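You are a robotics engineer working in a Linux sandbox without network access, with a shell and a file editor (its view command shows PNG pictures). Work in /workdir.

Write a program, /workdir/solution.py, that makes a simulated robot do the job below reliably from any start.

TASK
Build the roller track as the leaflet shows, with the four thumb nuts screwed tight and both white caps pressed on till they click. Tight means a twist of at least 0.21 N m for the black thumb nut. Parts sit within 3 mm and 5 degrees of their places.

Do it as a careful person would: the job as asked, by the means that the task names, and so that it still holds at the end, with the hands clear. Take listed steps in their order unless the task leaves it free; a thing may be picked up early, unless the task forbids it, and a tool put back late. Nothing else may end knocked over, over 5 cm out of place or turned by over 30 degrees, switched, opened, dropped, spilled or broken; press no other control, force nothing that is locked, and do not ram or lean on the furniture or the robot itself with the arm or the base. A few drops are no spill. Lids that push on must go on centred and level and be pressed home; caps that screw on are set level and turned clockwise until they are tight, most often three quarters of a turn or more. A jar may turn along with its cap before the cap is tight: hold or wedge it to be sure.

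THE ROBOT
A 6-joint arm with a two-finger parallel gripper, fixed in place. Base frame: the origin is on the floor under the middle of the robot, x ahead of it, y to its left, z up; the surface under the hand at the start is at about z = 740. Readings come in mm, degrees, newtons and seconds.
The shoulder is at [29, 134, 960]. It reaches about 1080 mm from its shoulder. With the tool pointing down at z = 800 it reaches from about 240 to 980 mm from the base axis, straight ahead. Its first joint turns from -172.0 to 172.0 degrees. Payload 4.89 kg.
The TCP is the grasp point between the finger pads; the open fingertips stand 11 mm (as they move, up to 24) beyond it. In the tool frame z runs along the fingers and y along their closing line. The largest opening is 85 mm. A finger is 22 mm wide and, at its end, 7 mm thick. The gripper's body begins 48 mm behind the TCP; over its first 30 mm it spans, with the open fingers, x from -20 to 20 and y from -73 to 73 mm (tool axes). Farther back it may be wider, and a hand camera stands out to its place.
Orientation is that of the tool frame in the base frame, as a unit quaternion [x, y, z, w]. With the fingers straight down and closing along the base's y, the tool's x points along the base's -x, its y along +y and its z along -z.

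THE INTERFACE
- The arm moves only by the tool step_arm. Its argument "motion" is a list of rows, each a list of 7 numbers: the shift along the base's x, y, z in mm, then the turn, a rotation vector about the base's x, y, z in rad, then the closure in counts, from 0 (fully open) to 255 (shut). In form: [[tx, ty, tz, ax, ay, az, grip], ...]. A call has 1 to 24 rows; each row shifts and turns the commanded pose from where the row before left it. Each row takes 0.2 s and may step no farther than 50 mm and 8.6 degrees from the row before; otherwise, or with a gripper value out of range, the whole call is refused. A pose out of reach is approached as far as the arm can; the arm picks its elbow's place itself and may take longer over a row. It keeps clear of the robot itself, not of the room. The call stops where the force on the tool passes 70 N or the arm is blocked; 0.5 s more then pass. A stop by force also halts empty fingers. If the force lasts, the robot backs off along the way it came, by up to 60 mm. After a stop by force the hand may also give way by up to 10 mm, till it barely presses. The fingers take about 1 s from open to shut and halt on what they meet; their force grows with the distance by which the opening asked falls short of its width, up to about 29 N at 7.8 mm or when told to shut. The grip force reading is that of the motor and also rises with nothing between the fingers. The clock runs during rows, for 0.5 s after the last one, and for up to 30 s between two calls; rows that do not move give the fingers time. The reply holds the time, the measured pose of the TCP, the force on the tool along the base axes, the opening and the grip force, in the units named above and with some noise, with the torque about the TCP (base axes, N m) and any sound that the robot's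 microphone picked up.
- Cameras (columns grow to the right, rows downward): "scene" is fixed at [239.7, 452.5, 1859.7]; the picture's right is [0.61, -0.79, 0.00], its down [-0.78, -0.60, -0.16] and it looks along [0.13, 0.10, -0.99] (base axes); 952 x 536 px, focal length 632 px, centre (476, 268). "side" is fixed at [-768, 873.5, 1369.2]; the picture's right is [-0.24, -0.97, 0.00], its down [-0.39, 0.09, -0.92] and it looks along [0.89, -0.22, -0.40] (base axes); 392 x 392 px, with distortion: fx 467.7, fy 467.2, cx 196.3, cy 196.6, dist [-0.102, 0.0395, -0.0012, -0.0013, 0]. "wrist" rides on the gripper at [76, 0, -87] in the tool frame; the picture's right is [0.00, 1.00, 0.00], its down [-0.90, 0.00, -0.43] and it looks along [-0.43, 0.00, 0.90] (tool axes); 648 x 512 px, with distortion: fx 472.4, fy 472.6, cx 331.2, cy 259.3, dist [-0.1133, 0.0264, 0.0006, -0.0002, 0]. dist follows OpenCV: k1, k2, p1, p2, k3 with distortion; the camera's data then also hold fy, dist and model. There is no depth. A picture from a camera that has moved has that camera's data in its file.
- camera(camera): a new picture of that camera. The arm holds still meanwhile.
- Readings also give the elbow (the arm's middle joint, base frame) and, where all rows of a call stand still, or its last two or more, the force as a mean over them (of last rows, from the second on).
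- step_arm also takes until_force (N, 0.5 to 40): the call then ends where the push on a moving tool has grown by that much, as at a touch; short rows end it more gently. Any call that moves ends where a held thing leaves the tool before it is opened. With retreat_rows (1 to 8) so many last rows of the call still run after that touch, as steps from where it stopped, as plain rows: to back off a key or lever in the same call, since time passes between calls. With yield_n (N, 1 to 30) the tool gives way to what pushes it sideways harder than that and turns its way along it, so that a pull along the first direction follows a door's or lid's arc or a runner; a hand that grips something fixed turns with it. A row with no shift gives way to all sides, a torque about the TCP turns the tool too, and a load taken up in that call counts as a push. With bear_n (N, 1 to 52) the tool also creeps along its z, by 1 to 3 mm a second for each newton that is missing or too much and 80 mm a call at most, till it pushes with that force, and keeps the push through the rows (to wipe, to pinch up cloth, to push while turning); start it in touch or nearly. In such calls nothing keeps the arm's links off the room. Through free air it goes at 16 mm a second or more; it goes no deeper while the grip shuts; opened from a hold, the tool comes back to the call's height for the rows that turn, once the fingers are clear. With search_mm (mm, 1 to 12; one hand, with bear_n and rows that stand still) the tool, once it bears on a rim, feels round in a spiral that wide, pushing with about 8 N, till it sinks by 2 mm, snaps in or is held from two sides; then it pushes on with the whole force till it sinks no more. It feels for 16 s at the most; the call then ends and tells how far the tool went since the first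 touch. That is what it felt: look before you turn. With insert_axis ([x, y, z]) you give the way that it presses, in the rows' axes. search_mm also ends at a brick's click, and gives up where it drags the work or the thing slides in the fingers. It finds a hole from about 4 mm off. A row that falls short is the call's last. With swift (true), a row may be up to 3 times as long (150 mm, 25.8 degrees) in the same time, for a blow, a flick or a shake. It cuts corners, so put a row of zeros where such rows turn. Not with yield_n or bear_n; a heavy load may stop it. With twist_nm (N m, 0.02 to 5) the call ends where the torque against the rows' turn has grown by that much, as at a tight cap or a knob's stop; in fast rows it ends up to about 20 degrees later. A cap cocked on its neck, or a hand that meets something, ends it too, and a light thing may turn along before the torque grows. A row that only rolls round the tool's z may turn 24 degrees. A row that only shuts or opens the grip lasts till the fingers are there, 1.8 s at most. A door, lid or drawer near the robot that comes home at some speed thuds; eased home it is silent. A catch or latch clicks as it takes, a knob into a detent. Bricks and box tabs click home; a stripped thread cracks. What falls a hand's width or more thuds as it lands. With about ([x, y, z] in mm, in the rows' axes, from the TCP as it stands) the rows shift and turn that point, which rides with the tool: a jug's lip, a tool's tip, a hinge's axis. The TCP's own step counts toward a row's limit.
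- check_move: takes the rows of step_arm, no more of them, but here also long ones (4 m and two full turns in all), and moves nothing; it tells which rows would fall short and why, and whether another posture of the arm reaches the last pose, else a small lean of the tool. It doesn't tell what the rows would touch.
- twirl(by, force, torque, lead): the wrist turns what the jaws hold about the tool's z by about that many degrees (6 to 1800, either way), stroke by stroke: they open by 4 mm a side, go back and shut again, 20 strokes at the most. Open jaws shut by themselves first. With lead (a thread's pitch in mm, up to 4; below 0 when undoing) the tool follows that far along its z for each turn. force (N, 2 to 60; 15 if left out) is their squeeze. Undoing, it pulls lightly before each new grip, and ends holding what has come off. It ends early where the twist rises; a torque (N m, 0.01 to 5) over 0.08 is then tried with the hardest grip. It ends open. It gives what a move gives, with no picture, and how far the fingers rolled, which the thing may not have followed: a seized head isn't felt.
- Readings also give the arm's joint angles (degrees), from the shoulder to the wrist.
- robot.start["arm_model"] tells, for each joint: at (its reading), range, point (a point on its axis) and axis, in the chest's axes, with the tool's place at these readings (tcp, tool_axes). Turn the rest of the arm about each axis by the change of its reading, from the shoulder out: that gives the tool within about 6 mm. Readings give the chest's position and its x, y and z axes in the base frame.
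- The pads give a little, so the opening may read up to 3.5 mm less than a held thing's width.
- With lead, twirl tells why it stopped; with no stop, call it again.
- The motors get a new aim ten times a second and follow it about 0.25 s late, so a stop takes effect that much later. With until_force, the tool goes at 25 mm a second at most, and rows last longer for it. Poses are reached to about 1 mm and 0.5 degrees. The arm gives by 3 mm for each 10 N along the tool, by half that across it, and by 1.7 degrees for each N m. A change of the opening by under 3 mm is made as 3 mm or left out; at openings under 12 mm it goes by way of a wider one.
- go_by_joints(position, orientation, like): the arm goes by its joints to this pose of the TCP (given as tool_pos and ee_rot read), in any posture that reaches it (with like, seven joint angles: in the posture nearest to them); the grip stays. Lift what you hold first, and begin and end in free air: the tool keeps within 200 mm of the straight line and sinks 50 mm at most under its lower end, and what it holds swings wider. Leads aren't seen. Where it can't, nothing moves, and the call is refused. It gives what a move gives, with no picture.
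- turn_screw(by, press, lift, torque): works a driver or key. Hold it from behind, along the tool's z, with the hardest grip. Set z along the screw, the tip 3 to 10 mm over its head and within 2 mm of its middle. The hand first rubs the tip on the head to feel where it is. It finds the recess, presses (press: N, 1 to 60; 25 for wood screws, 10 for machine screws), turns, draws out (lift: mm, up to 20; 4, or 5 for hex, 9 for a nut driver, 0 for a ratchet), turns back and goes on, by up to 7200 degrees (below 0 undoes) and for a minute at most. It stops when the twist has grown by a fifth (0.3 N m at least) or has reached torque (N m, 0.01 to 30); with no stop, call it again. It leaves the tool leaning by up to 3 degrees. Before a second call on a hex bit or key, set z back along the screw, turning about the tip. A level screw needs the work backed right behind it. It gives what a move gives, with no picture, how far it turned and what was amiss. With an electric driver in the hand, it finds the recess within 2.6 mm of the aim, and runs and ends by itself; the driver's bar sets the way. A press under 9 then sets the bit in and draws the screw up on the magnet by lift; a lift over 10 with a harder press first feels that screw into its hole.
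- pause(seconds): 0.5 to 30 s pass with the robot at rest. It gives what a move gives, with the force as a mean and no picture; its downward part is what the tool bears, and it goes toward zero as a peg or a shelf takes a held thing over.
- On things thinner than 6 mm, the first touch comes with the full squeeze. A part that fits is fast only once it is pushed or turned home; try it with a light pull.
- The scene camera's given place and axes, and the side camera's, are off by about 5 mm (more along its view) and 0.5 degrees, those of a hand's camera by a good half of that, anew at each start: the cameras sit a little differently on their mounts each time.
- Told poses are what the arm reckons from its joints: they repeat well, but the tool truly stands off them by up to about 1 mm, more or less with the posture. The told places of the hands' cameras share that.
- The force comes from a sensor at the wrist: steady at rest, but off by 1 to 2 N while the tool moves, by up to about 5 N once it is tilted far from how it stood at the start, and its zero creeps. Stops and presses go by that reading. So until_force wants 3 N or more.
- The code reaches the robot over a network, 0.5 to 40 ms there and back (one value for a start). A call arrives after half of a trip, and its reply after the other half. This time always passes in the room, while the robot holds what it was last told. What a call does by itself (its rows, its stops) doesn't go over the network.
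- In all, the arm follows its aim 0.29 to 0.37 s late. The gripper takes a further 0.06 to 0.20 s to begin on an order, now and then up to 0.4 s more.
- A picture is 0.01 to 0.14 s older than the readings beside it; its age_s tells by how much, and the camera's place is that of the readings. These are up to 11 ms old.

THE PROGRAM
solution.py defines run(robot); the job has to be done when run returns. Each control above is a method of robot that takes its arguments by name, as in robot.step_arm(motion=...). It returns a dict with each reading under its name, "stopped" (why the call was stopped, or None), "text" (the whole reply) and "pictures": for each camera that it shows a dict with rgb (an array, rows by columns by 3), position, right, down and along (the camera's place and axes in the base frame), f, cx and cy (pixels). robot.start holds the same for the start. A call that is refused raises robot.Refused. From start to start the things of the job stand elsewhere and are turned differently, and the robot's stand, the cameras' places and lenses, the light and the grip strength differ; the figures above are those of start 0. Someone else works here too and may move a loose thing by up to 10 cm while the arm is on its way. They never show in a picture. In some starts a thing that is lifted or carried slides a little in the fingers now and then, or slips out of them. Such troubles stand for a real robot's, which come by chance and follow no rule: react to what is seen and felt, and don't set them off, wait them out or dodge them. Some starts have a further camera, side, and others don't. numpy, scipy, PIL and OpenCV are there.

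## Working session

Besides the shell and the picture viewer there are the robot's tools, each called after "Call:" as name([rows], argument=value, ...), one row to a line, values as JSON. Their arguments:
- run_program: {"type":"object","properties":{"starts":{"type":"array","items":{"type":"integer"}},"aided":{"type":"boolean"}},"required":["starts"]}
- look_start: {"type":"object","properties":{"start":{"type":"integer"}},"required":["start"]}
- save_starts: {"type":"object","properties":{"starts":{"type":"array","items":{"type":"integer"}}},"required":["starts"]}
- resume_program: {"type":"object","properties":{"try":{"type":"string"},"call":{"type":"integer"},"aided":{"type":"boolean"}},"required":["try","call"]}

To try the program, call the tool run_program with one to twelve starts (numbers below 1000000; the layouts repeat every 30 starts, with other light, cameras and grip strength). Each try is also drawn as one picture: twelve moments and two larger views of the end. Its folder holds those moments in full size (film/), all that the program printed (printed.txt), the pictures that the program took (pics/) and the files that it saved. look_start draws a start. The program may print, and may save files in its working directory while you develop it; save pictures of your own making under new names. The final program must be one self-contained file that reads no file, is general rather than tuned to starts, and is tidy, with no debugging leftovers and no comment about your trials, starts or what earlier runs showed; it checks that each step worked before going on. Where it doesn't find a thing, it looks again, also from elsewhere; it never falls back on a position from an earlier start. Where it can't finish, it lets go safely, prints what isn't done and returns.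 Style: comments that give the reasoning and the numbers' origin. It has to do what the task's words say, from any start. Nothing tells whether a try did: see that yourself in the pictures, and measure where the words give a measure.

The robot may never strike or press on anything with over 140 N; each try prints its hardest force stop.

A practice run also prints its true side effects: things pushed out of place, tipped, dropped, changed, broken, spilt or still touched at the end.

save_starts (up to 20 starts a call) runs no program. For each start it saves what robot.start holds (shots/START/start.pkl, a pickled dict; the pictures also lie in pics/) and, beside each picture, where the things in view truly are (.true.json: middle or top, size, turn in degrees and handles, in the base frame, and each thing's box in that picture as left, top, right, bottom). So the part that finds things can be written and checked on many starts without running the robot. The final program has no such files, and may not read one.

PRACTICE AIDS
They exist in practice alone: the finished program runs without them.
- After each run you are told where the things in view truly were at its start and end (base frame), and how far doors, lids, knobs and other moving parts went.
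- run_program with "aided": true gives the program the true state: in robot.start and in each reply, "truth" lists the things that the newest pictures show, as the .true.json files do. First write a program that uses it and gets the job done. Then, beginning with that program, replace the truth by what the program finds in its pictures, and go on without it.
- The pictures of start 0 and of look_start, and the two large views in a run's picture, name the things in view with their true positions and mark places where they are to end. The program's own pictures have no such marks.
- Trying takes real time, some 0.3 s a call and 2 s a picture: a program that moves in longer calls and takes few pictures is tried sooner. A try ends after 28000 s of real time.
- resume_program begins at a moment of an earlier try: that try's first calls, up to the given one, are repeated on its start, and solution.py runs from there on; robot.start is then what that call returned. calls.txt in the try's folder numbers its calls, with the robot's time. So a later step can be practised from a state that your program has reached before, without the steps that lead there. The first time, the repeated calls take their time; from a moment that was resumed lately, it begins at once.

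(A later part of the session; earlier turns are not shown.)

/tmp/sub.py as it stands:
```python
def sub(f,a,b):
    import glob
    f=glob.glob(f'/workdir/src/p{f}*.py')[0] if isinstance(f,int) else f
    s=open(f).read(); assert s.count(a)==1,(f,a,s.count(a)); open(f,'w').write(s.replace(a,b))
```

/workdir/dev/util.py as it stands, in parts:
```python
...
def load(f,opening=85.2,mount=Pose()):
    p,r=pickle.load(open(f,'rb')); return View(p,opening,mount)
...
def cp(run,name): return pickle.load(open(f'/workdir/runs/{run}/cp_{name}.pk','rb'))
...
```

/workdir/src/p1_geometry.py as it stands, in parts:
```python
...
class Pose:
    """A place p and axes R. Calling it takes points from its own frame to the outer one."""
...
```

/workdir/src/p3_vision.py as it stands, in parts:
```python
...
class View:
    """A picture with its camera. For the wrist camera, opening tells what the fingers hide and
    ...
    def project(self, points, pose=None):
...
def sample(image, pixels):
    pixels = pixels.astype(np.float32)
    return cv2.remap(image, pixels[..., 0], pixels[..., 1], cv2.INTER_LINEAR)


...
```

View /workdir/runs/024_start37/film.png

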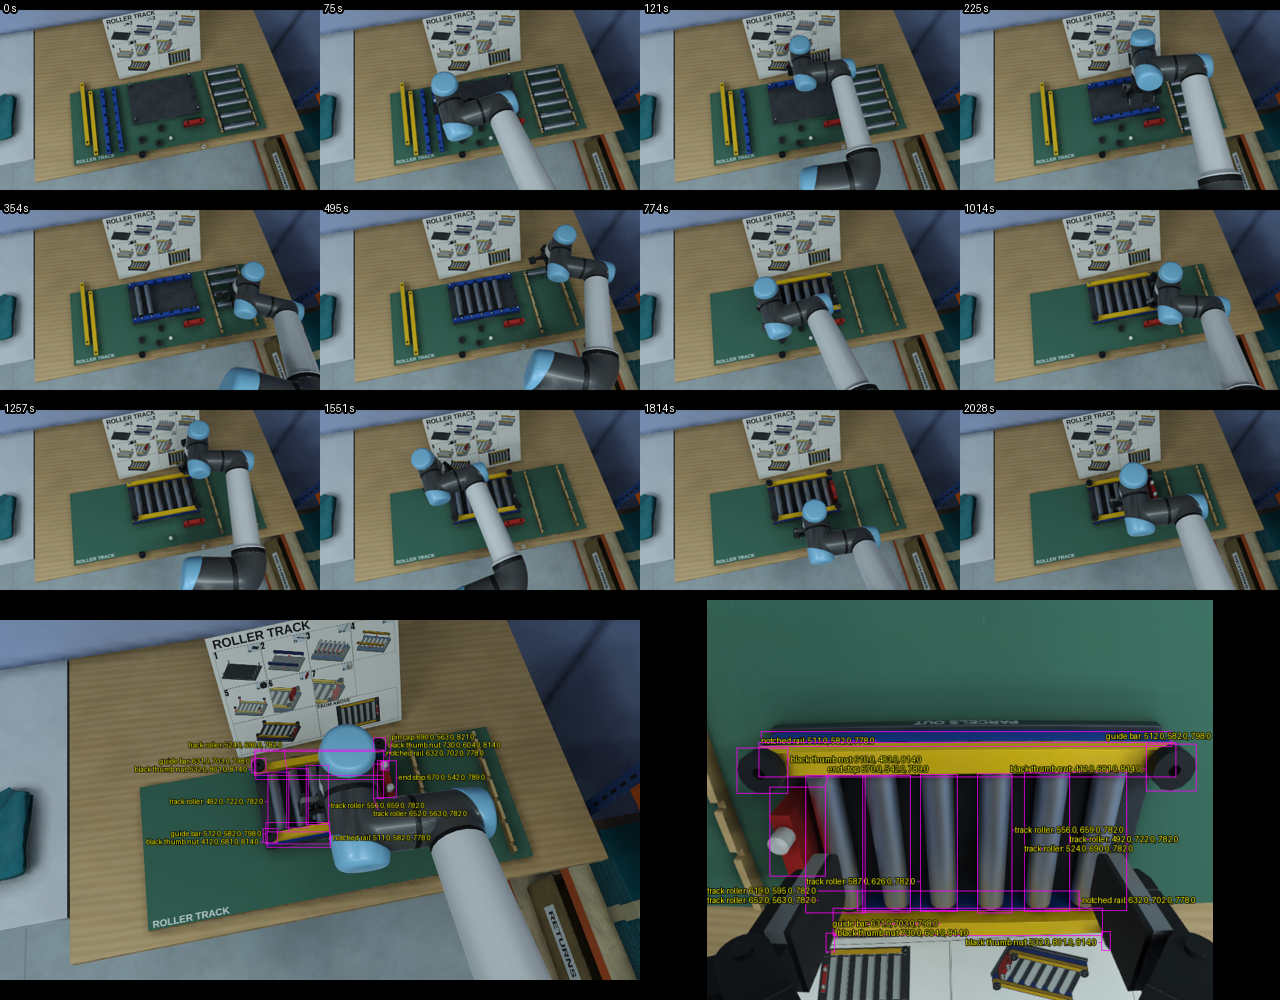

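```bash
cd /workdir && cat > /tmp/e3.py <<'E'
import sys; sys.path.insert(0,'/tmp')
from sub import sub
sub(5,'''            if part.mounted:            # 10 wider all round, which bridges the gaps between the rollers
''','''            if part.mounted and part.kind in (RAIL, ROLLER):        # 10 wider, which bridges the gaps between them
''')
E
python /tmp/e3.py; cat > /tmp/t4.py <<'E'
import sys; sys.path.insert(0,'/workdir/dev')
from util import *
best=None
for run in ('023_start30','023_start40','023_start54','023_start55','023_start57','023_start46'):
    d=cp(run,'survey'); table=Pose(*d['table']); mount=Pose(*d['mount'])
    u,w=np.meshgrid(np.arange(-240,240,0.36),np.arange(330,0,-0.36))
    g=table(np.dstack([u,130+w*0.447,TABLE_Z+w*0.894]))
    fs=sorted(glob.glob(f'runs/{run}/pics/000_s*.json'))
    for f in fs:
        p=json.load(open(f)); p['rgb']=cv2.imread(f[:-5]+'.png')[...,::-1]; v=View(p)
        q=v.project(g); a=np.linalg.norm(q[0,0]-q[-1,0])*np.linalg.norm(q[0,0]-q[0,-1])*sample(v.free,q).mean()
        print(f,a)
E
python /tmp/t4.py; ls pics | head -20; ls runs | head -30 | tr '\n' ' '
```

```text
runs/023_start30/pics/000_scene.json 49155.706220296335
runs/023_start30/pics/000_side.json 13062.77474412858
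runs/023_start40/pics/000_scene.json 63471.1470292757
runs/023_start40/pics/000_side.json 12877.550939692246
runs/023_start54/pics/000_scene.json 61425.50288090175
runs/023_start54/pics/000_side.json 11732.809945339346
runs/023_start55/pics/000_scene.json 53127.41017724813
runs/023_start55/pics/000_side.json 7798.716469814996
runs/023_start57/pics/000_scene.json 48805.76400566448
runs/023_start57/pics/000_side.json 12615.399059014511
runs/023_start46/pics/000_scene.json 45174.82500912406
runs/023_start46/pics/000_side.json 7999.367826414659
003_start0 004_start0 004_start1 004_start10 004_start12 004_start16 004_start20 004_start21 004_start25 004_start27 004_start3 004_start7 004_start9 005_start0 006_start0 007_start8 008_start8 009_start8 010_start8 011_start8 012_start8 013_start8 014_start8 015_start8 016_start8 017_start3 017_start6 017_start7 017_start9 018_start0 
```

```bash
cd /workdir && cat > /tmp/t4.py <<'E'
import sys; sys.path.insert(0,'/workdir/dev')
from util import *
run='023_start40'
p=json.load(open(f'runs/{run}/pics/000_scene.json')); im=cv2.imread(f'runs/{run}/pics/000_scene.png'); p['rgb']=im[...,::-1]; v=View(p)
d=cp(run,'survey'); table=Pose(*d['table'])
u,w=np.meshgrid(np.arange(-260,260,0.4),np.arange(360,-10,-0.4))
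g=table(np.dstack([u,130+w*0.447,TABLE_Z+w*0.894])); q=v.project(g).astype(np.float32)
cv2.imwrite('/tmp/a.png',cv2.remap(im,q[...,0],q[...,1],cv2.INTER_CUBIC))
E
python /tmp/t4.py; ls runs/003_start0 runs/005_start0 runs/006_start0 | head -60 | tr '\n' ' '
```

```text
runs/003_start0: calls.txt film film.png leaf0.pkl leafB.pkl leafL.pkl leafR.pkl nutside.pkl nutside2.pkl pics pins.pkl pins2.pkl plate.pkl printed.txt rail.pkl rail2.pkl roll.pkl solution.py stop.pkl  runs/005_start0: calls.txt f000.pkl f040.pkl f080.pkl f120.pkl f150.pkl f170.pkl f190.pkl f205.pkl f220.pkl f240.pkl f255.pkl film film.png log.txt pics printed.txt solution.py  runs/006_start0: calls.txt film film.png log.txt pics printed.txt solution.py x.pkl 
```

View /tmp/a.png

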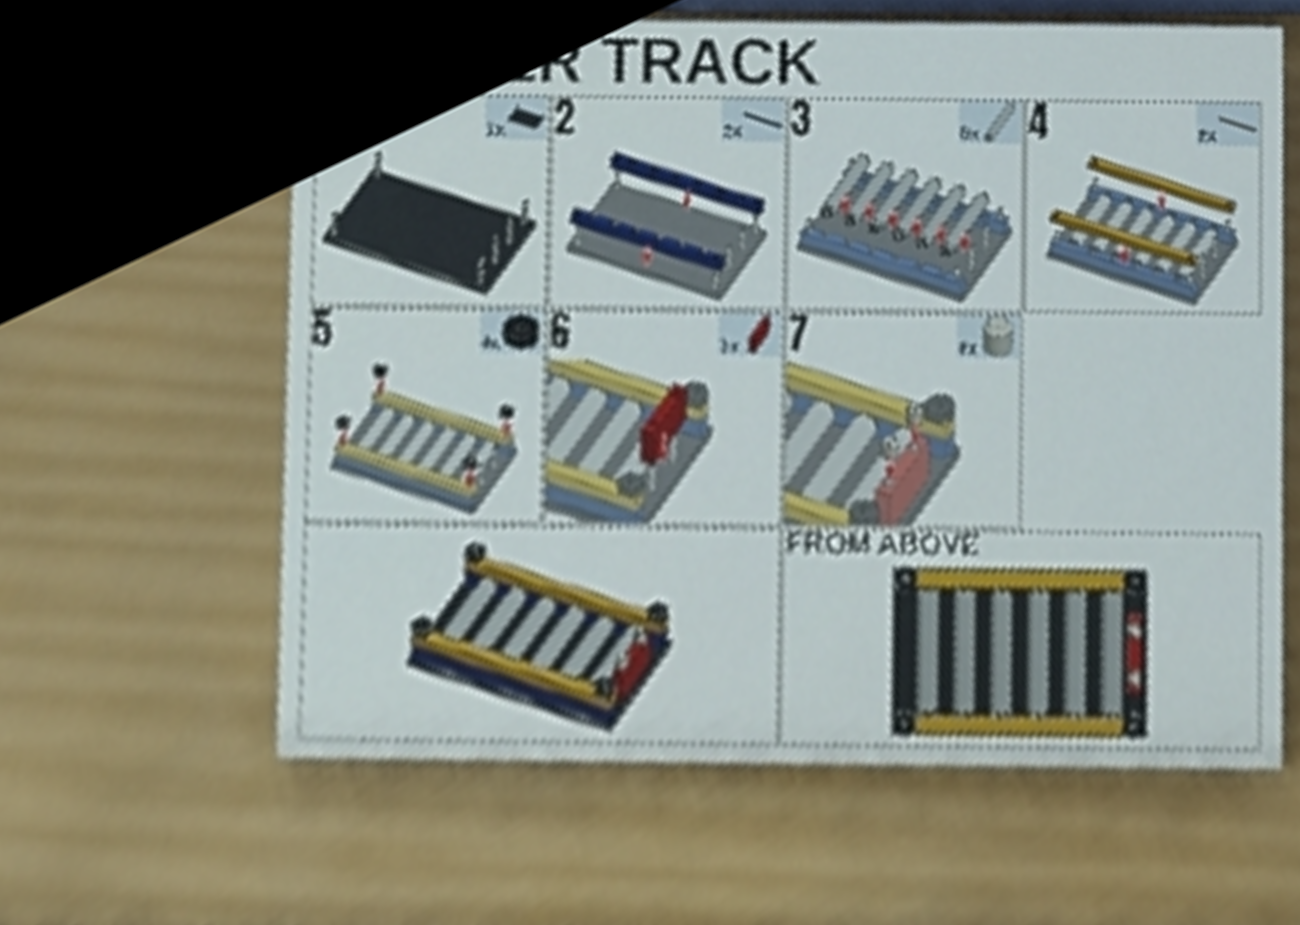

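```bash
cd /workdir && cat > /tmp/e4.py <<'E'
import sys; sys.path.insert(0,'/tmp')
from sub import sub
sub(4,'''    """A step did not go as it should."""

''','''    """A step did not go as it should."""


TROUBLES = (Trouble, ValueError, cv2.error)     # a fit to a picture that shows nothing can fail in the numbers

''')
sub(7,'''            except Trouble as trouble:
                print(f"{name}''','''            except TROUBLES as trouble:
                print(f"{name}''')
sub(7,'''    except Trouble as trouble:
        print(f"Stopped''','''    except TROUBLES as trouble:
        print(f"Stopped''')
sub(7,'''suppress(Trouble)''','''suppress(*TROUBLES)''')
E
python /tmp/e4.py; ./build final; ./build dev
```

```text
1594 solution.py
7 solution.py
```

Call:
run_program(starts=[62,63,64,65,68,71,72,73,74,75,77,80])

```text
start 62: the program ran to its end; ended at 2008 s after 892 calls; force stops 0; side effects: none; picture: runs/025_start62/film.png
truly, at the start (base frame, mm): notched rail middle [412.0, 653.0, 764.0], turned -135.0 degrees; guide bar middle [338.0, 734.0, 760.0], turned 45.0 degrees; notched rail middle [373.0, 692.0, 764.0], turned 45.0 degrees; guide bar middle [276.0, 741.0, 760.0], turned 44.0 degrees; track roller middle [687.0, 185.0, 766.0], turned 45.0 degrees; track roller middle [726.0, 223.0, 766.0], turned 45.0 degrees; track roller middle [764.0, 262.0, 766.0], turned 45.0 degrees; track roller middle [803.0, 301.0, 766.0], turned 45.0 degrees; track roller middle [842.0, 340.0, 766.0], turned 45.0 degrees; track roller middle [881.0, 379.0, 766.0], turned 45.0 degrees; end stop middle [582.0, 356.0, 775.0], turned 45.0 degrees; black thumb nut middle [470.0, 385.0, 760.0], turned 142.0 degrees; black thumb nut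 middle [413.0, 505.0, 760.0], turned 40.0 degrees; black thumb nut middle [355.0, 529.0, 760.0], turned -125.0 degrees; black thumb nut middle [504.0, 334.0, 760.0], turned 161.0 degrees; pin cap middle [452.0, 435.0, 760.0], turned -104.0 degrees
truly, at the end (base frame, mm): notched rail middle [668.0, 596.0, 778.0], turned -45.0 degrees; guide bar middle [546.0, 477.0, 798.0], turned -45.0 degrees; notched rail middle [547.0, 476.0, 778.0], turned 135.0 degrees; guide bar middle [668.0, 596.0, 798.0], turned -45.0 degrees; track roller middle [528.0, 616.0, 782.0], turned 135.0 degrees; track roller middle [559.0, 584.0, 782.0], turned 135.0 degrees; track roller middle [592.0, 552.0, 782.0], turned 135.0 degrees; track roller middle [623.0, 521.0, 782.0], turned 135.0 degrees; track roller middle [655.0, 490.0, 782.0], turned 135.0 degrees; track roller middle [687.0, 458.0, 782.0], turned 135.0 degrees; end stop middle [705.0, 437.0, 789.0], turned 134.0 degrees; black thumb nut middle [645.0, 377.0, 814.0], turned -99.0 degrees; black thumb nut middle [568.0, 696.0, 814.0], turned 163.0 degrees; black thumb nut middle [766.0, 497.0, 814.0], turned 6.0 degrees; black thumb nut middle [448.0, 576.0, 814.0], turned -42.0 degrees; pin cap middle [686.0, 418.0, 821.0], turned -109.0 degrees
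near rail: the part has slipped out of the fingers
far guide bar: the part has slipped out of the fingers
thumb nut 1: the part has slipped out of the fingers
all done

start 63: the program ran to its end; ended at 1901 s after 816 calls; force stops 0; side effects: none; picture: runs/025_start63/film.png
truly, at the start (base frame, mm): notched rail middle [377.0, 688.0, 764.0], turned -135.0 degrees; guide bar middle [235.0, 895.0, 749.0], turned -143.0 degrees; notched rail middle [338.0, 727.0, 764.0], turned 45.0 degrees; guide bar middle [244.0, 774.0, 760.0], turned 41.0 degrees; track roller middle [651.0, 220.0, 766.0], turned 45.0 degrees; track roller middle [690.0, 259.0, 766.0], turned 45.0 degrees; track roller middle [729.0, 298.0, 766.0], turned 45.0 degrees; track roller middle [768.0, 337.0, 766.0], turned 45.0 degrees; track roller middle [807.0, 375.0, 766.0], turned 45.0 degrees; track roller middle [846.0, 414.0, 766.0], turned 45.0 degrees; end stop middle [585.0, 325.0, 775.0], turned 119.0 degrees; black thumb nut middle [361.0, 467.0, 760.0], turned -169.0 degrees; black thumb nut middle [326.0, 549.0, 760.0], turned -24.0 degrees; black thumb nut middle [499.0, 307.0, 755.0], turned 135.0 degrees; black thumb nut middle [426.0, 452.0, 760.0], turned 32.0 degrees; pin cap middle [435.0, 397.0, 760.0], turned 93.0 degrees
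truly, at the end (base frame, mm): notched rail middle [632.0, 633.0, 778.0], turned -45.0 degrees; guide bar middle [512.0, 511.0, 798.0], turned 135.0 degrees; notched rail middle [510.0, 512.0, 778.0], turned 135.0 degrees; guide bar middle [632.0, 631.0, 798.0], turned -45.0 degrees; track roller middle [492.0, 651.0, 782.0], turned 135.0 degrees; track roller middle [524.0, 621.0, 782.0], turned 135.0 degrees; track roller middle [554.0, 588.0, 782.0], turned 135.0 degrees; track roller middle [588.0, 557.0, 782.0], turned 135.0 degrees; track roller middle [620.0, 525.0, 782.0], turned 135.0 degrees; track roller middle [651.0, 493.0, 782.0], turned 135.0 degrees; end stop middle [671.0, 473.0, 789.0], turned 135.0 degrees; black thumb nut middle [412.0, 611.0, 814.0], turned -37.0 degrees; black thumb nut middle [730.0, 532.0, 814.0], turned 88.0 degrees; black thumb nut middle [533.0, 731.0, 814.0], turned -112.0 degrees; black thumb nut middle [610.0, 412.0, 814.0], turned 140.0 degrees; pin cap middle [690.0, 492.0, 821.0], turned 98.0 degrees
far rail: the rail is no longer where it was
all done

start 64: the program ran to its end; ended at 1736 s after 741 calls; force stops 0; side effects: none; picture: runs/025_start64/film.png
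truly, at the start (base frame, mm): notched rail middle [342.0, 653.0, 764.0], turned -135.0 degrees; guide bar middle [160.0, 800.0, 755.0], turned -127.0 degrees; notched rail middle [286.0, 704.0, 764.0], turned -144.0 degrees; guide bar middle [235.0, 757.0, 760.0], turned -132.0 degrees; track roller middle [616.0, 185.0, 766.0], turned 45.0 degrees; track roller middle [655.0, 223.0, 766.0], turned 45.0 degrees; track roller middle [694.0, 262.0, 766.0], turned 45.0 degrees; track roller middle [733.0, 301.0, 766.0], turned 45.0 degrees; track roller middle [771.0, 340.0, 766.0], turned 45.0 degrees; track roller middle [810.0, 379.0, 766.0], turned 45.0 degrees; end stop middle [540.0, 284.0, 775.0], turned -45.0 degrees; black thumb nut middle [378.0, 438.0, 760.0], turned -126.0 degrees; black thumb nut middle [389.0, 369.0, 760.0], turned -174.0 degrees; black thumb nut middle [262.0, 508.0, 760.0], turned 133.0 degrees; black thumb nut middle [419.0, 467.0, 760.0], turned 32.0 degrees; pin cap middle [631.0, 377.0, 760.0], turned 57.0 degrees
truly, at the end (base frame, mm): notched rail middle [597.0, 597.0, 778.0], turned -45.0 degrees; guide bar middle [476.0, 475.0, 798.0], turned 135.0 degrees; notched rail middle [476.0, 476.0, 778.0], turned 135.0 degrees; guide bar middle [596.0, 595.0, 798.0], turned 135.0 degrees; track roller middle [457.0, 615.0, 782.0], turned 135.0 degrees; track roller middle [489.0, 584.0, 782.0], turned 135.0 degrees; track roller middle [521.0, 553.0, 782.0], turned 135.0 degrees; track roller middle [553.0, 521.0, 782.0], turned 135.0 degrees; track roller middle [584.0, 488.0, 782.0], turned 135.0 degrees; track roller middle [617.0, 457.0, 782.0], turned 135.0 degrees; end stop middle [636.0, 437.0, 789.0], turned -45.0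 degrees; black thumb nut middle [575.0, 377.0, 814.0], turned -11.0 degrees; black thumb nut middle [377.0, 575.0, 814.0], turned -22.0 degrees; black thumb nut middle [695.0, 497.0, 814.0], turned -128.0 degrees; black thumb nut middle [497.0, 695.0, 814.0], turned 167.0 degrees; pin cap middle [615.0, 417.0, 821.0], turned 123.0 degrees
all done

start 65: the program ran to its end; ended at 1411 s after 634 calls; force stops 0; side effects: none; picture: runs/025_start65/film.png
truly, at the start (base frame, mm): notched rail middle [342.0, 794.0, 764.0], turned -135.0 degrees; guide bar middle [267.0, 875.0, 760.0], turned 45.0 degrees; notched rail middle [303.0, 833.0, 764.0], turned 45.0 degrees; guide bar middle [189.0, 952.0, 759.0], turned 67.0 degrees; track roller middle [616.0, 326.0, 766.0], turned 45.0 degrees; track roller middle [655.0, 365.0, 766.0], turned 45.0 degrees; track roller middle [694.0, 404.0, 766.0], turned 45.0 degrees; track roller middle [733.0, 443.0, 766.0], turned 45.0 degrees; track roller middle [771.0, 482.0, 766.0], turned 45.0 degrees; track roller middle [810.0, 520.0, 766.0], turned 45.0 degrees; end stop middle [532.0, 463.0, 775.0], turned -140.0 degrees; black thumb nut middle [331.0, 684.0, 760.0], turned -45.0 degrees; black thumb nut middle [336.0, 616.0, 760.0], turned -45.0 degrees; black thumb nut middle [280.0, 629.0, 760.0], turned -121.0 degrees; black thumb nut middle [423.0, 513.0, 760.0], turned -164.0 degrees; pin cap middle [520.0, 392.0, 760.0], turned 97.0 degrees
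truly, at the end (base frame, mm): notched rail middle [597.0, 736.0, 778.0], turned -45.0 degrees; guide bar middle [596.0, 735.0, 798.0], turned 135.0 degrees; notched rail middle [475.0, 615.0, 778.0], turned 135.0 degrees; guide bar middle [476.0, 616.0, 798.0], turned 134.0 degrees; track roller middle [457.0, 756.0, 782.0], turned 134.0 degrees; track roller middle [488.0, 722.0, 782.0], turned 135.0 degrees; track roller middle [521.0, 693.0, 782.0], turned 135.0 degrees; track roller middle [551.0, 658.0, 782.0], turned 135.0 degrees; track roller middle [584.0, 628.0, 782.0], turned 135.0 degrees; track roller middle [616.0, 596.0, 782.0], turned 135.0 degrees; end stop middle [532.0, 463.0, 775.0], turned -140.0 degrees; black thumb nut middle [331.0, 684.0, 760.0], turned -45.0 degrees; black thumb nut middle [694.0, 636.0, 821.0], turned 91.0 degrees; black thumb nut middle [573.0, 517.0, 814.0], turned -23.0 degrees; black thumb nut middle [377.0, 716.0, 814.0], turned -29.0 degrees; pin cap middle [466.0, 467.0, 760.0], turned 76.0 degrees
roller 1: the part has slipped out of the fingers
roller 6: the part has slipped out of the fingers
far guide bar: the part has slipped out of the fingers
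thumb nut 3: the arm fell short: out of reach
thumb nut 3: the arm fell short: out of reach
thumb nut 3: the arm fell short: out of reach
thumb nut 3: the arm fell short: out of reach
thumb nut 3: the arm fell short: out of reach
thumb nut 3: the arm fell short: out of reach
thumb nut 3: the arm fell short: out of reach
thumb nut 3: the arm fell short: out of reach
FAILED Trouble('the thumb nut 3 could not be fitted')

start 68: the program ran to its end; ended at 2055 s after 897 calls; force stops 0; side effects: none; picture: runs/025_start68/film.png
truly, at the start (base frame, mm): notched rail middle [271.0, 653.0, 764.0], turned -135.0 degrees; guide bar middle [197.0, 734.0, 760.0], turned 45.0 degrees; notched rail middle [232.0, 692.0, 764.0], turned 45.0 degrees; guide bar middle [132.0, 774.0, 760.0], turned -122.0 degrees; track roller middle [545.0, 185.0, 766.0], turned 45.0 degrees; track roller middle [584.0, 223.0, 766.0], turned 45.0 degrees; track roller middle [623.0, 262.0, 766.0], turned 45.0 degrees; track roller middle [662.0, 301.0, 766.0], turned 45.0 degrees; track roller middle [701.0, 340.0, 766.0], turned 45.0 degrees; track roller middle [740.0, 379.0, 766.0], turned 45.0 degrees; end stop middle [470.0, 351.0, 775.0], turned -146.0 degrees; black thumb nut middle [458.0, 286.0, 760.0], turned 36.0 degrees; black thumb nut middle [245.0, 545.0, 760.0], turned -92.0 degrees; black thumb nut middle [297.0, 433.0, 760.0], turned 156.0 degrees; black thumb nut middle [345.0, 468.0, 760.0], turned 165.0 degrees; pin cap middle [405.0, 347.0, 760.0], turned 131.0 degrees
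truly, at the end (base frame, mm): notched rail middle [526.0, 596.0, 778.0], turned -45.0 degrees; guide bar middle [526.0, 595.0, 798.0], turned -45.0 degrees; notched rail middle [405.0, 475.0, 778.0], turned 135.0 degrees; guide bar middle [405.0, 475.0, 798.0], turned 135.0 degrees; track roller middle [385.0, 615.0, 782.0], turned 135.0 degrees; track roller middle [418.0, 584.0, 782.0], turned 135.0 degrees; track roller middle [449.0, 551.0, 782.0], turned 135.0 degrees; track roller middle [482.0, 521.0, 782.0], turned 135.0 degrees; track roller middle [545.0, 456.0, 782.0], turned -45.0 degrees; track roller middle [512.0, 487.0, 782.0], turned 135.0 degrees; end stop middle [564.0, 437.0, 789.0], turned -45.0 degrees; black thumb nut middle [306.0, 575.0, 814.0], turned -155.0 degrees; black thumb nut middle [427.0, 695.0, 814.0], turned 31.0 degrees; black thumb nut middle [504.0, 377.0, 814.0], turned -95.0 degrees; black thumb nut middle [624.0, 497.0, 814.0], turned -95.0 degrees; pin cap middle [405.0, 347.0, 760.0], turned 131.0 degrees
roller 5: the part has slipped out of the fingers
near guide bar: the part has slipped out of the fingers
near guide bar: the guide bar is no longer where it was
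near guide bar: the part has slipped out of the fingers
near guide bar: the part has slipped out of the fingers
near guide bar: the part has slipped out of the fingers
end stop: the arm fell short: out of reach
end stop: the arm fell short: out of reach
end stop: the arm fell short: out of reach
end stop: the arm fell short: out of reach
end stop: the arm fell short: out of reach
end stop: the arm fell short: out of reach
end stop: the arm fell short: out of reach
end stop: the arm fell short: out of reach
FAILED Trouble('the end stop could not be fitted')

start 71: the program ran to its end; ended at 2074 s after 915 calls; force stops 0; side effects: none; picture: runs/025_start71/film.png
truly, at the start (base frame, mm): notched rail middle [377.0, 759.0, 764.0], turned -135.0 degrees; guide bar middle [303.0, 840.0, 760.0], turned 45.0 degrees; notched rail middle [338.0, 798.0, 764.0], turned 45.0 degrees; guide bar middle [285.0, 962.0, 760.0], turned 22.0 degrees; track roller middle [651.0, 291.0, 766.0], turned 45.0 degrees; track roller middle [690.0, 330.0, 766.0], turned 45.0 degrees; track roller middle [729.0, 368.0, 766.0], turned 45.0 degrees; track roller middle [768.0, 407.0, 766.0], turned 45.0 degrees; track roller middle [807.0, 446.0, 766.0], turned 45.0 degrees; track roller middle [846.0, 485.0, 766.0], turned 45.0 degrees; end stop middle [518.0, 395.0, 775.0], turned 124.0 degrees; black thumb nut middle [425.0, 479.0, 760.0], turned -112.0 degrees; black thumb nut middle [405.0, 562.0, 760.0], turned 74.0 degrees; black thumb nut middle [288.0, 594.0, 754.0], turned 180.0 degrees; black thumb nut middle [580.0, 387.0, 760.0], turned 134.0 degrees; pin cap middle [504.0, 438.0, 760.0], turned -131.0 degrees
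truly, at the end (base frame, mm): notched rail middle [630.0, 703.0, 778.0], turned -44.0 degrees; guide bar middle [630.0, 702.0, 798.0], turned -44.0 degrees; notched rail middle [511.0, 580.0, 778.0], turned 136.0 degrees; guide bar middle [511.0, 580.0, 798.0], turned -44.0 degrees; track roller middle [489.0, 719.0, 782.0], turned 135.0 degrees; track roller middle [522.0, 688.0, 782.0], turned 136.0 degrees; track roller middle [555.0, 658.0, 782.0], turned 136.0 degrees; track roller middle [587.0, 627.0, 782.0], turned 136.0 degrees; track roller middle [619.0, 595.0, 782.0], turned 136.0 degrees; track roller middle [652.0, 564.0, 782.0], turned 136.0 degrees; end stop middle [672.0, 544.0, 789.0], turned 136.0 degrees; black thumb nut middle [411.0, 678.0, 814.0], turned 21.0 degrees; black thumb nut middle [730.0, 605.0, 814.0], turned -163.0 degrees; black thumb nut middle [529.0, 800.0, 814.0], turned -116.0 degrees; black thumb nut middle [611.0, 483.0, 814.0], turned -64.0 degrees; pin cap middle [651.0, 524.0, 821.0], turned -127.0 degrees
roller 4: the part has slipped out of the fingers
near guide bar: the part has slipped out of the fingers
all done

start 72: the program ran to its end; ended at 1885 s after 846 calls; force stops 0; side effects: none; picture: runs/025_start72/film.png
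truly, at the start (base frame, mm): notched rail middle [342.0, 723.0, 764.0], turned -135.0 degrees; guide bar middle [267.0, 805.0, 760.0], turned 45.0 degrees; notched rail middle [303.0, 762.0, 764.0], turned 45.0 degrees; guide bar middle [223.0, 912.0, 759.0], turned 16.0 degrees; track roller middle [616.0, 255.0, 766.0], turned 45.0 degrees; track roller middle [655.0, 294.0, 766.0], turned 45.0 degrees; track roller middle [694.0, 333.0, 766.0], turned 45.0 degrees; track roller middle [733.0, 372.0, 766.0], turned 45.0 degrees; track roller middle [771.0, 411.0, 766.0], turned 45.0 degrees; track roller middle [810.0, 450.0, 766.0], turned 45.0 degrees; end stop middle [511.0, 426.0, 775.0], turned 45.0 degrees; black thumb nut middle [273.0, 570.0, 760.0], turned 107.0 degrees; black thumb nut middle [295.0, 515.0, 751.0], turned 142.0 degrees; black thumb nut middle [369.0, 501.0, 760.0], turned 95.0 degrees; black thumb nut middle [450.0, 501.0, 760.0], turned -81.0 degrees; pin cap middle [382.0, 560.0, 760.0], turned 57.0 degrees
truly, at the end (base frame, mm): notched rail middle [596.0, 668.0, 778.0], turned -45.0 degrees; guide bar middle [596.0, 667.0, 798.0], turned -45.0 degrees; notched rail middle [476.0, 546.0, 778.0], turned 135.0 degrees; guide bar middle [477.0, 547.0, 798.0], turned -45.0 degrees; track roller middle [457.0, 686.0, 782.0], turned 135.0 degrees; track roller middle [488.0, 654.0, 782.0], turned 135.0 degrees; track roller middle [520.0, 622.0, 782.0], turned 135.0 degrees; track roller middle [552.0, 590.0, 782.0], turned 135.0 degrees; track roller middle [584.0, 558.0, 782.0], turned 135.0 degrees; track roller middle [616.0, 528.0, 782.0], turned 135.0 degrees; end stop middle [636.0, 508.0, 789.0], turned 135.0 degrees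; black thumb nut middle [575.0, 448.0, 814.0], turned -148.0 degrees; black thumb nut middle [497.0, 766.0, 814.0], turned -91.0 degrees; black thumb nut middle [377.0, 646.0, 814.0], turned -129.0 degrees; black thumb nut middle [695.0, 568.0, 814.0], turned 31.0 degrees; pin cap middle [615.0, 488.0, 821.0], turned 42.0 degrees
roller 1: the part has slipped out of the fingers
all done

start 73: the program ran to its end; ended at 1722 s after 744 calls; force stops 0; side effects: none; picture: runs/025_start73/film.png
truly, at the start (base frame, mm): notched rail middle [306.0, 759.0, 764.0], turned -135.0 degrees; guide bar middle [232.0, 840.0, 760.0], turned 45.0 degrees; notched rail middle [267.0, 798.0, 764.0], turned 45.0 degrees; guide bar middle [193.0, 879.0, 760.0], turned 45.0 degrees; track roller middle [581.0, 291.0, 766.0], turned 45.0 degrees; track roller middle [619.0, 330.0, 766.0], turned 45.0 degrees; track roller middle [658.0, 368.0, 766.0], turned 45.0 degrees; track roller middle [697.0, 407.0, 766.0], turned 45.0 degrees; track roller middle [736.0, 446.0, 766.0], turned 45.0 degrees; track roller middle [775.0, 485.0, 766.0], turned 45.0 degrees; end stop middle [431.0, 424.0, 775.0], turned 137.0 degrees; black thumb nut middle [247.0, 612.0, 760.0], turned 23.0 degrees; black thumb nut middle [273.0, 666.0, 760.0], turned -104.0 degrees; black thumb nut middle [467.0, 392.0, 760.0], turned 52.0 degrees; black thumb nut middle [428.0, 531.0, 760.0], turned 22.0 degrees; pin cap middle [621.0, 489.0, 760.0], turned 5.0 degrees
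truly, at the end (base frame, mm): notched rail middle [558.0, 702.0, 778.0], turned -44.0 degrees; guide bar middle [558.0, 701.0, 798.0], turned 136.0 degrees; notched rail middle [440.0, 580.0, 778.0], turned 136.0 degrees; guide bar middle [440.0, 578.0, 798.0], turned 136.0 degrees; track roller middle [419.0, 720.0, 782.0], turned 136.0 degrees; track roller middle [451.0, 688.0, 782.0], turned 136.0 degrees; track roller middle [483.0, 657.0, 782.0], turned 136.0 degrees; track roller middle [516.0, 626.0, 782.0], turned 136.0 degrees; track roller middle [548.0, 595.0, 782.0], turned 136.0 degrees; track roller middle [580.0, 563.0, 782.0], turned 136.0 degrees; end stop middle [599.0, 542.0, 789.0], turned 136.0 degrees; black thumb nut middle [540.0, 482.0, 814.0], turned 125.0 degrees; black thumb nut middle [457.0, 799.0, 814.0], turned 22.0 degrees; black thumb nut middle [339.0, 677.0, 814.0], turned -103.0 degrees; black thumb nut middle [658.0, 604.0, 814.0], turned 150.0 degrees; pin cap middle [580.0, 523.0, 821.0], turned 55.0 degrees
all done

start 74: the program ran to its end; ended at 1835 s after 808 calls; force stops 0; side effects: none; picture: runs/025_start74/film.png
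truly, at the start (base frame, mm): notched rail middle [306.0, 759.0, 764.0], turned -135.0 degrees; guide bar middle [232.0, 840.0, 760.0], turned 45.0 degrees; notched rail middle [267.0, 798.0, 764.0], turned 45.0 degrees; guide bar middle [117.0, 869.0, 760.0], turned -151.0 degrees; track roller middle [581.0, 291.0, 766.0], turned 45.0 degrees; track roller middle [619.0, 330.0, 766.0], turned 45.0 degrees; track roller middle [658.0, 368.0, 766.0], turned 45.0 degrees; track roller middle [697.0, 407.0, 766.0], turned 45.0 degrees; track roller middle [736.0, 446.0, 766.0], turned 45.0 degrees; track roller middle [775.0, 485.0, 766.0], turned 45.0 degrees; end stop middle [440.0, 470.0, 775.0], turned 164.0 degrees; black thumb nut middle [272.0, 635.0, 760.0], turned -59.0 degrees; black thumb nut middle [224.0, 602.0, 760.0], turned 39.0 degrees; black thumb nut middle [416.0, 535.0, 760.0], turned 70.0 degrees; black thumb nut middle [338.0, 513.0, 760.0], turned 87.0 degrees; pin cap middle [573.0, 461.0, 760.0], turned -14.0 degrees
truly, at the end (base frame, mm): notched rail middle [563.0, 702.0, 778.0], turned -45.0 degrees; guide bar middle [561.0, 702.0, 798.0], turned 135.0 degrees; notched rail middle [441.0, 581.0, 778.0], turned 135.0 degrees; guide bar middle [442.0, 581.0, 798.0], turned -45.0 degrees; track roller middle [423.0, 720.0, 782.0], turned 135.0 degrees; track roller middle [455.0, 689.0, 782.0], turned 135.0 degrees; track roller middle [485.0, 656.0, 782.0], turned 135.0 degrees; track roller middle [517.0, 625.0, 782.0], turned 135.0 degrees; track roller middle [550.0, 593.0, 782.0], turned 135.0 degrees; track roller middle [581.0, 561.0, 782.0], turned 135.0 degrees; end stop middle [600.0, 542.0, 789.0], turned 135.0 degrees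; black thumb nut middle [661.0, 603.0, 814.0], turned 49.0 degrees; black thumb nut middle [540.0, 483.0, 814.0], turned 147.0 degrees; black thumb nut middle [463.0, 801.0, 814.0], turned -153.0 degrees; black thumb nut middle [342.0, 681.0, 814.0], turned -133.0 degrees; pin cap middle [581.0, 523.0, 821.0], turned -111.0 degrees
near cap: the cap is no longer where it was
all done

start 75: the program ran to its end; ended at 1738 s after 773 calls; force stops 0; side effects: none; picture: runs/025_start75/film.png
truly, at the start (base frame, mm): notched rail middle [342.0, 723.0, 764.0], turned -135.0 degrees; guide bar middle [221.0, 939.0, 755.0], turned -124.0 degrees; notched rail middle [303.0, 762.0, 764.0], turned 45.0 degrees; guide bar middle [289.0, 807.0, 760.0], turned 45.0 degrees; track roller middle [616.0, 255.0, 766.0], turned 45.0 degrees; track roller middle [655.0, 294.0, 766.0], turned 45.0 degrees; track roller middle [694.0, 333.0, 766.0], turned 45.0 degrees; track roller middle [733.0, 372.0, 766.0], turned 45.0 degrees; track roller middle [771.0, 411.0, 766.0], turned 45.0 degrees; track roller middle [810.0, 450.0, 766.0], turned 45.0 degrees; end stop middle [503.0, 380.0, 775.0], turned -44.0 degrees; black thumb nut middle [432.0, 435.0, 760.0], turned 123.0 degrees; black thumb nut middle [284.0, 550.0, 760.0], turned -114.0 degrees; black thumb nut middle [469.0, 476.0, 760.0], turned -177.0 degrees; black thumb nut middle [371.0, 462.0, 760.0], turned 65.0 degrees; pin cap middle [339.0, 533.0, 760.0], turned 155.0 degrees
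truly, at the end (base frame, mm): notched rail middle [597.0, 667.0, 778.0], turned -45.0 degrees; guide bar middle [475.0, 547.0, 798.0], turned 135.0 degrees; notched rail middle [476.0, 547.0, 778.0], turned 135.0 degrees; guide bar middle [597.0, 666.0, 798.0], turned -45.0 degrees; track roller middle [458.0, 688.0, 782.0], turned 135.0 degrees; track roller middle [489.0, 656.0, 782.0], turned 135.0 degrees; track roller middle [521.0, 624.0, 782.0], turned 135.0 degrees; track roller middle [553.0, 592.0, 782.0], turned 135.0 degrees; track roller middle [584.0, 560.0, 782.0], turned 135.0 degrees; track roller middle [616.0, 528.0, 782.0], turned 135.0 degrees; end stop middle [634.0, 508.0, 789.0], turned -45.0 degrees; black thumb nut middle [575.0, 448.0, 814.0], turned -104.0 degrees; black thumb nut middle [695.0, 568.0, 814.0], turned -3.0 degrees; black thumb nut middle [497.0, 766.0, 814.0], turned -38.0 degrees; black thumb nut middle [377.0, 646.0, 814.0], turned -158.0 degrees; pin cap middle [655.0, 528.0, 821.0], turned 139.0 degrees
far guide bar: the part has slipped out of the fingers
all done

start 77: the program ran to its end; ended at 2163 s after 1001 calls; force stops 0; side effects: none; picture: runs/025_start77/film.png
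truly, at the start (base frame, mm): notched rail middle [377.0, 759.0, 764.0], turned -135.0 degrees; guide bar middle [303.0, 840.0, 760.0], turned 45.0 degrees; notched rail middle [338.0, 798.0, 764.0], turned 45.0 degrees; guide bar middle [190.0, 932.0, 756.0], turned -96.0 degrees; track roller middle [651.0, 291.0, 766.0], turned 45.0 degrees; track roller middle [690.0, 330.0, 766.0], turned 45.0 degrees; track roller middle [729.0, 368.0, 766.0], turned 45.0 degrees; track roller middle [768.0, 407.0, 766.0], turned 45.0 degrees; track roller middle [807.0, 446.0, 766.0], turned 45.0 degrees; track roller middle [846.0, 485.0, 766.0], turned 45.0 degrees; end stop middle [438.0, 590.0, 775.0], turned 40.0 degrees; black thumb nut middle [366.0, 649.0, 760.0], turned -45.0 degrees; black thumb nut middle [538.0, 405.0, 760.0], turned 135.0 degrees; black thumb nut middle [402.0, 530.0, 760.0], turned -64.0 degrees; black thumb nut middle [317.0, 614.0, 760.0], turned 110.0 degrees; pin cap middle [450.0, 487.0, 760.0], turned 99.0 degrees
truly, at the end (base frame, mm): notched rail middle [631.0, 697.0, 778.0], turned -46.0 degrees; guide bar middle [631.0, 698.0, 798.0], turned -46.0 degrees; notched rail middle [509.0, 580.0, 778.0], turned 134.0 degrees; guide bar middle [509.0, 579.0, 798.0], turned 134.0 degrees; track roller middle [492.0, 719.0, 782.0], turned 134.0 degrees; track roller middle [524.0, 687.0, 782.0], turned 134.0 degrees; track roller middle [555.0, 655.0, 782.0], turned 134.0 degrees; track roller middle [586.0, 623.0, 782.0], turned 134.0 degrees; track roller middle [617.0, 590.0, 782.0], turned 134.0 degrees; track roller middle [649.0, 557.0, 782.0], turned 134.0 degrees; end stop middle [667.0, 537.0, 789.0], turned -46.0 degrees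; black thumb nut middle [728.0, 597.0, 814.0], turned 52.0 degrees; black thumb nut middle [412.0, 681.0, 814.0], turned -58.0 degrees; black thumb nut middle [606.0, 479.0, 814.0], turned 54.0 degrees; black thumb nut middle [534.0, 799.0, 814.0], turned 171.0 degrees; pin cap middle [687.0, 557.0, 821.0], turned 86.0 degrees
thumb nut 3: the thumb nut can't be brought to its place as it is held
thumb nut 3: the thumb nut can't be brought to its place as it is held
thumb nut 3: the thumb nut can't be brought to its place as it is held
thumb nut 3: the fingers did not get round the thumb nut
thumb nut 3: the thumb nut can't be brought to its place as it is held
all done

start 80: the program ran to its end; ended at 1782 s after 758 calls; force stops 0; side effects: none; picture: runs/025_start80/film.png
truly, at the start (base frame, mm): notched rail middle [412.0, 723.0, 764.0], turned -135.0 degrees; guide bar middle [338.0, 805.0, 760.0], turned 45.0 degrees; notched rail middle [373.0, 762.0, 764.0], turned 45.0 degrees; guide bar middle [247.0, 849.0, 760.0], turned 44.0 degrees; track roller middle [687.0, 255.0, 766.0], turned 45.0 degrees; track roller middle [726.0, 294.0, 766.0], turned 45.0 degrees; track roller middle [764.0, 333.0, 766.0], turned 45.0 degrees; track roller middle [803.0, 372.0, 766.0], turned 45.0 degrees; track roller middle [842.0, 411.0, 766.0], turned 45.0 degrees; track roller middle [881.0, 450.0, 766.0], turned 45.0 degrees; end stop middle [582.0, 426.0, 775.0], turned 45.0 degrees; black thumb nut middle [416.0, 522.0, 760.0], turned -22.0 degrees; black thumb nut middle [366.0, 561.0, 760.0], turned -119.0 degrees; black thumb nut middle [475.0, 540.0, 760.0], turned -45.0 degrees; black thumb nut middle [689.0, 421.0, 760.0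], turned 134.0 degrees; pin cap middle [548.0, 356.0, 760.0], turned 117.0 degrees
truly, at the end (base frame, mm): notched rail middle [668.0, 667.0, 778.0], turned -45.0 degrees; guide bar middle [667.0, 667.0, 798.0], turned -45.0 degrees; notched rail middle [547.0, 546.0, 778.0], turned 135.0 degrees; guide bar middle [547.0, 547.0, 798.0], turned -45.0 degrees; track roller middle [528.0, 687.0, 782.0], turned 135.0 degrees; track roller middle [559.0, 653.0, 782.0], turned 135.0 degrees; track roller middle [592.0, 624.0, 782.0], turned 135.0 degrees; track roller middle [622.0, 589.0, 782.0], turned 135.0 degrees; track roller middle [656.0, 560.0, 782.0], turned 135.0 degrees; track roller middle [688.0, 528.0, 782.0], turned 135.0 degrees; end stop middle [705.0, 508.0, 789.0], turned 136.0 degrees; black thumb nut middle [448.0, 646.0, 814.0], turned 104.0 degrees; black thumb nut middle [645.0, 448.0, 814.0], turned -24.0 degrees; black thumb nut middle [766.0, 568.0, 814.0], turned 70.0 degrees; black thumb nut middle [569.0, 766.0, 814.0], turned 132.0 degrees; pin cap middle [726.0, 528.0, 821.0], turned 118.0 degrees
all done
```

```bash
cd /workdir; ./L 65 2>/dev/null | grep -B14 -A26 -m1 "^! screw\|^!!! thumb nut 3" | cut -c1-330
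```

```text
   #603 t1353/1344 2  at [ -97.8 -184.9   13.9] F [-0.5 -0.5  0.5] T [ 0.08 -0.13  0.02] op 28.9/33 
   #604 t1357/1347 5 {'until_force': 8} at [ -98.2 -184.8  101.4] F [-1.3  0.5  0.1] T [-0.06 -0.21  0.01] op 28.9/34 
> bring  30
   #605 t1363/1352 24  at [141.4  86.3  97.7] F [-0.6 -0.5  0.4] T [ 0.09 -0.13  0.02] op 28.9/34 
   #606 t1364/1352 1  at [141.4  86.3  97.9] F [-0.8 -0.5  0.5] T [ 0.07 -0.14  0.02] op 28.9/34 
  fit[has_slid] thumb nut 0.66 [141.05  85.8   78.33] [  -0.07   -0.02 -120.36] d=[-0.14  0.16  0.26] [-0.   -0.21 -0.  ]
   #608 t1365/1354 3 {'until_force': 5} at [139.8  85.   87.7] F [-0.7 -0.6  0.7] T [ 0.09 -0.15  0.04] op 28.9/34 
   #609 t1366/1355 2 {'until_force': 5} at [140.2  85.3  80.2] F [-0.7 -0.4  0.3] T [ 0.07 -0.14  0.02] op 28.9/33 
   #610 t1384/1386 3 {'bear_n': 8, 'search_mm': 3} at [141.6  82.3  73.4] F [-0.5  1.4  6.6] T [ 0.26 -0.32  0.01] op 28.9/34 the tool went since the first touch: [-0.9, -2.7, -1.4]
   #611 t1386/1389 2  at [141.5  82.3  73.4] F [-1.  -0.2  0. ] T [ 0.05 -0.19  0.03] op 38.0/0 
> screw thumb nut 
> stroke 
< stroke [0.4s] (np.float64(0.0), 240, -72)
   #612 t1388/1390 2  at [141.4  76.2  69.8] F [-0.8 -0.8  1. ] T [ 0.12 -0.15  0.01] op 38.0/0 
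! screw: the arm fell short: out of reach
!!! thumb nut 3: the arm fell short: out of reach
> recover
   #613 t1389/1391 2  at [141.6  76.2  69.6] F [-0.7 -0.8  0.8] T [ 0.16 -0.1   0.  ] op 38.0/0 
   #614 t1391/1392 2 {'until_force': 8} at [141.4  76.2  90. ] F [-0.6 -0.4  0.2] T [ 0.08 -0.13  0.02] op 38.0/0 
> follow_plate
   #615 t1392/1392 2  at [141.4  76.1  89.7] F [-0.8 -0.3  0.1] T [ 0.06 -0.16  0.01] op 38.0/0 
! follow_plate: the arm fell short: out of reach
! recover: the arm fell short: out of reach
!!! thumb nut 3: the arm fell short: out of reach
> recover
   #616 t1393/1393 2  at [141.4  76.1  89.8] F [-0.8 -0.3  0.1] T [ 0.08 -0.17  0.01] op 38.0/0 
   #617 t1394/1393 1 {'until_force': 8} at [141.2  76.3  91. ] F [-0.6 -0.6  0.3] T [ 0.13 -0.13  0.02] op 38.0/0 
> follow_plate
   #618 t1395/1394 2  at [141.2  76.3  90.9] F [-0.6 -0.6  0.6] T [ 0.12 -0.11  0.02] op 38.0/0 
! follow_plate: the arm fell short: out of reach
! recover: the arm fell short: out of reach
!!! thumb nut 3: the arm fell short: out of reach
> recover
   #619 t1396/1394 2  at [141.2  76.3  91. ] F [-0.6 -0.6  0.5] T [ 0.11 -0.09  0.03] op 38.0/0 
   #620 t1397/1395 1 {'until_force': 8} at [141.3  75.9  92. ] F [-0.4 -0.6  0.8] T [ 0.11 -0.09  0.01] op 38.0/0 
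> follow_plate
   #621 t1398/1395 2  at [141.4  76.   92. ] F [-0.5 -0.6  0.8] T [ 0.11 -0.11  0.01] op 38.0/0 
! follow_plate: the arm fell short: out of reach
! recover: the arm fell short: out of reach
!!! thumb nut 3: the arm fell short: out of reach
> recover
```

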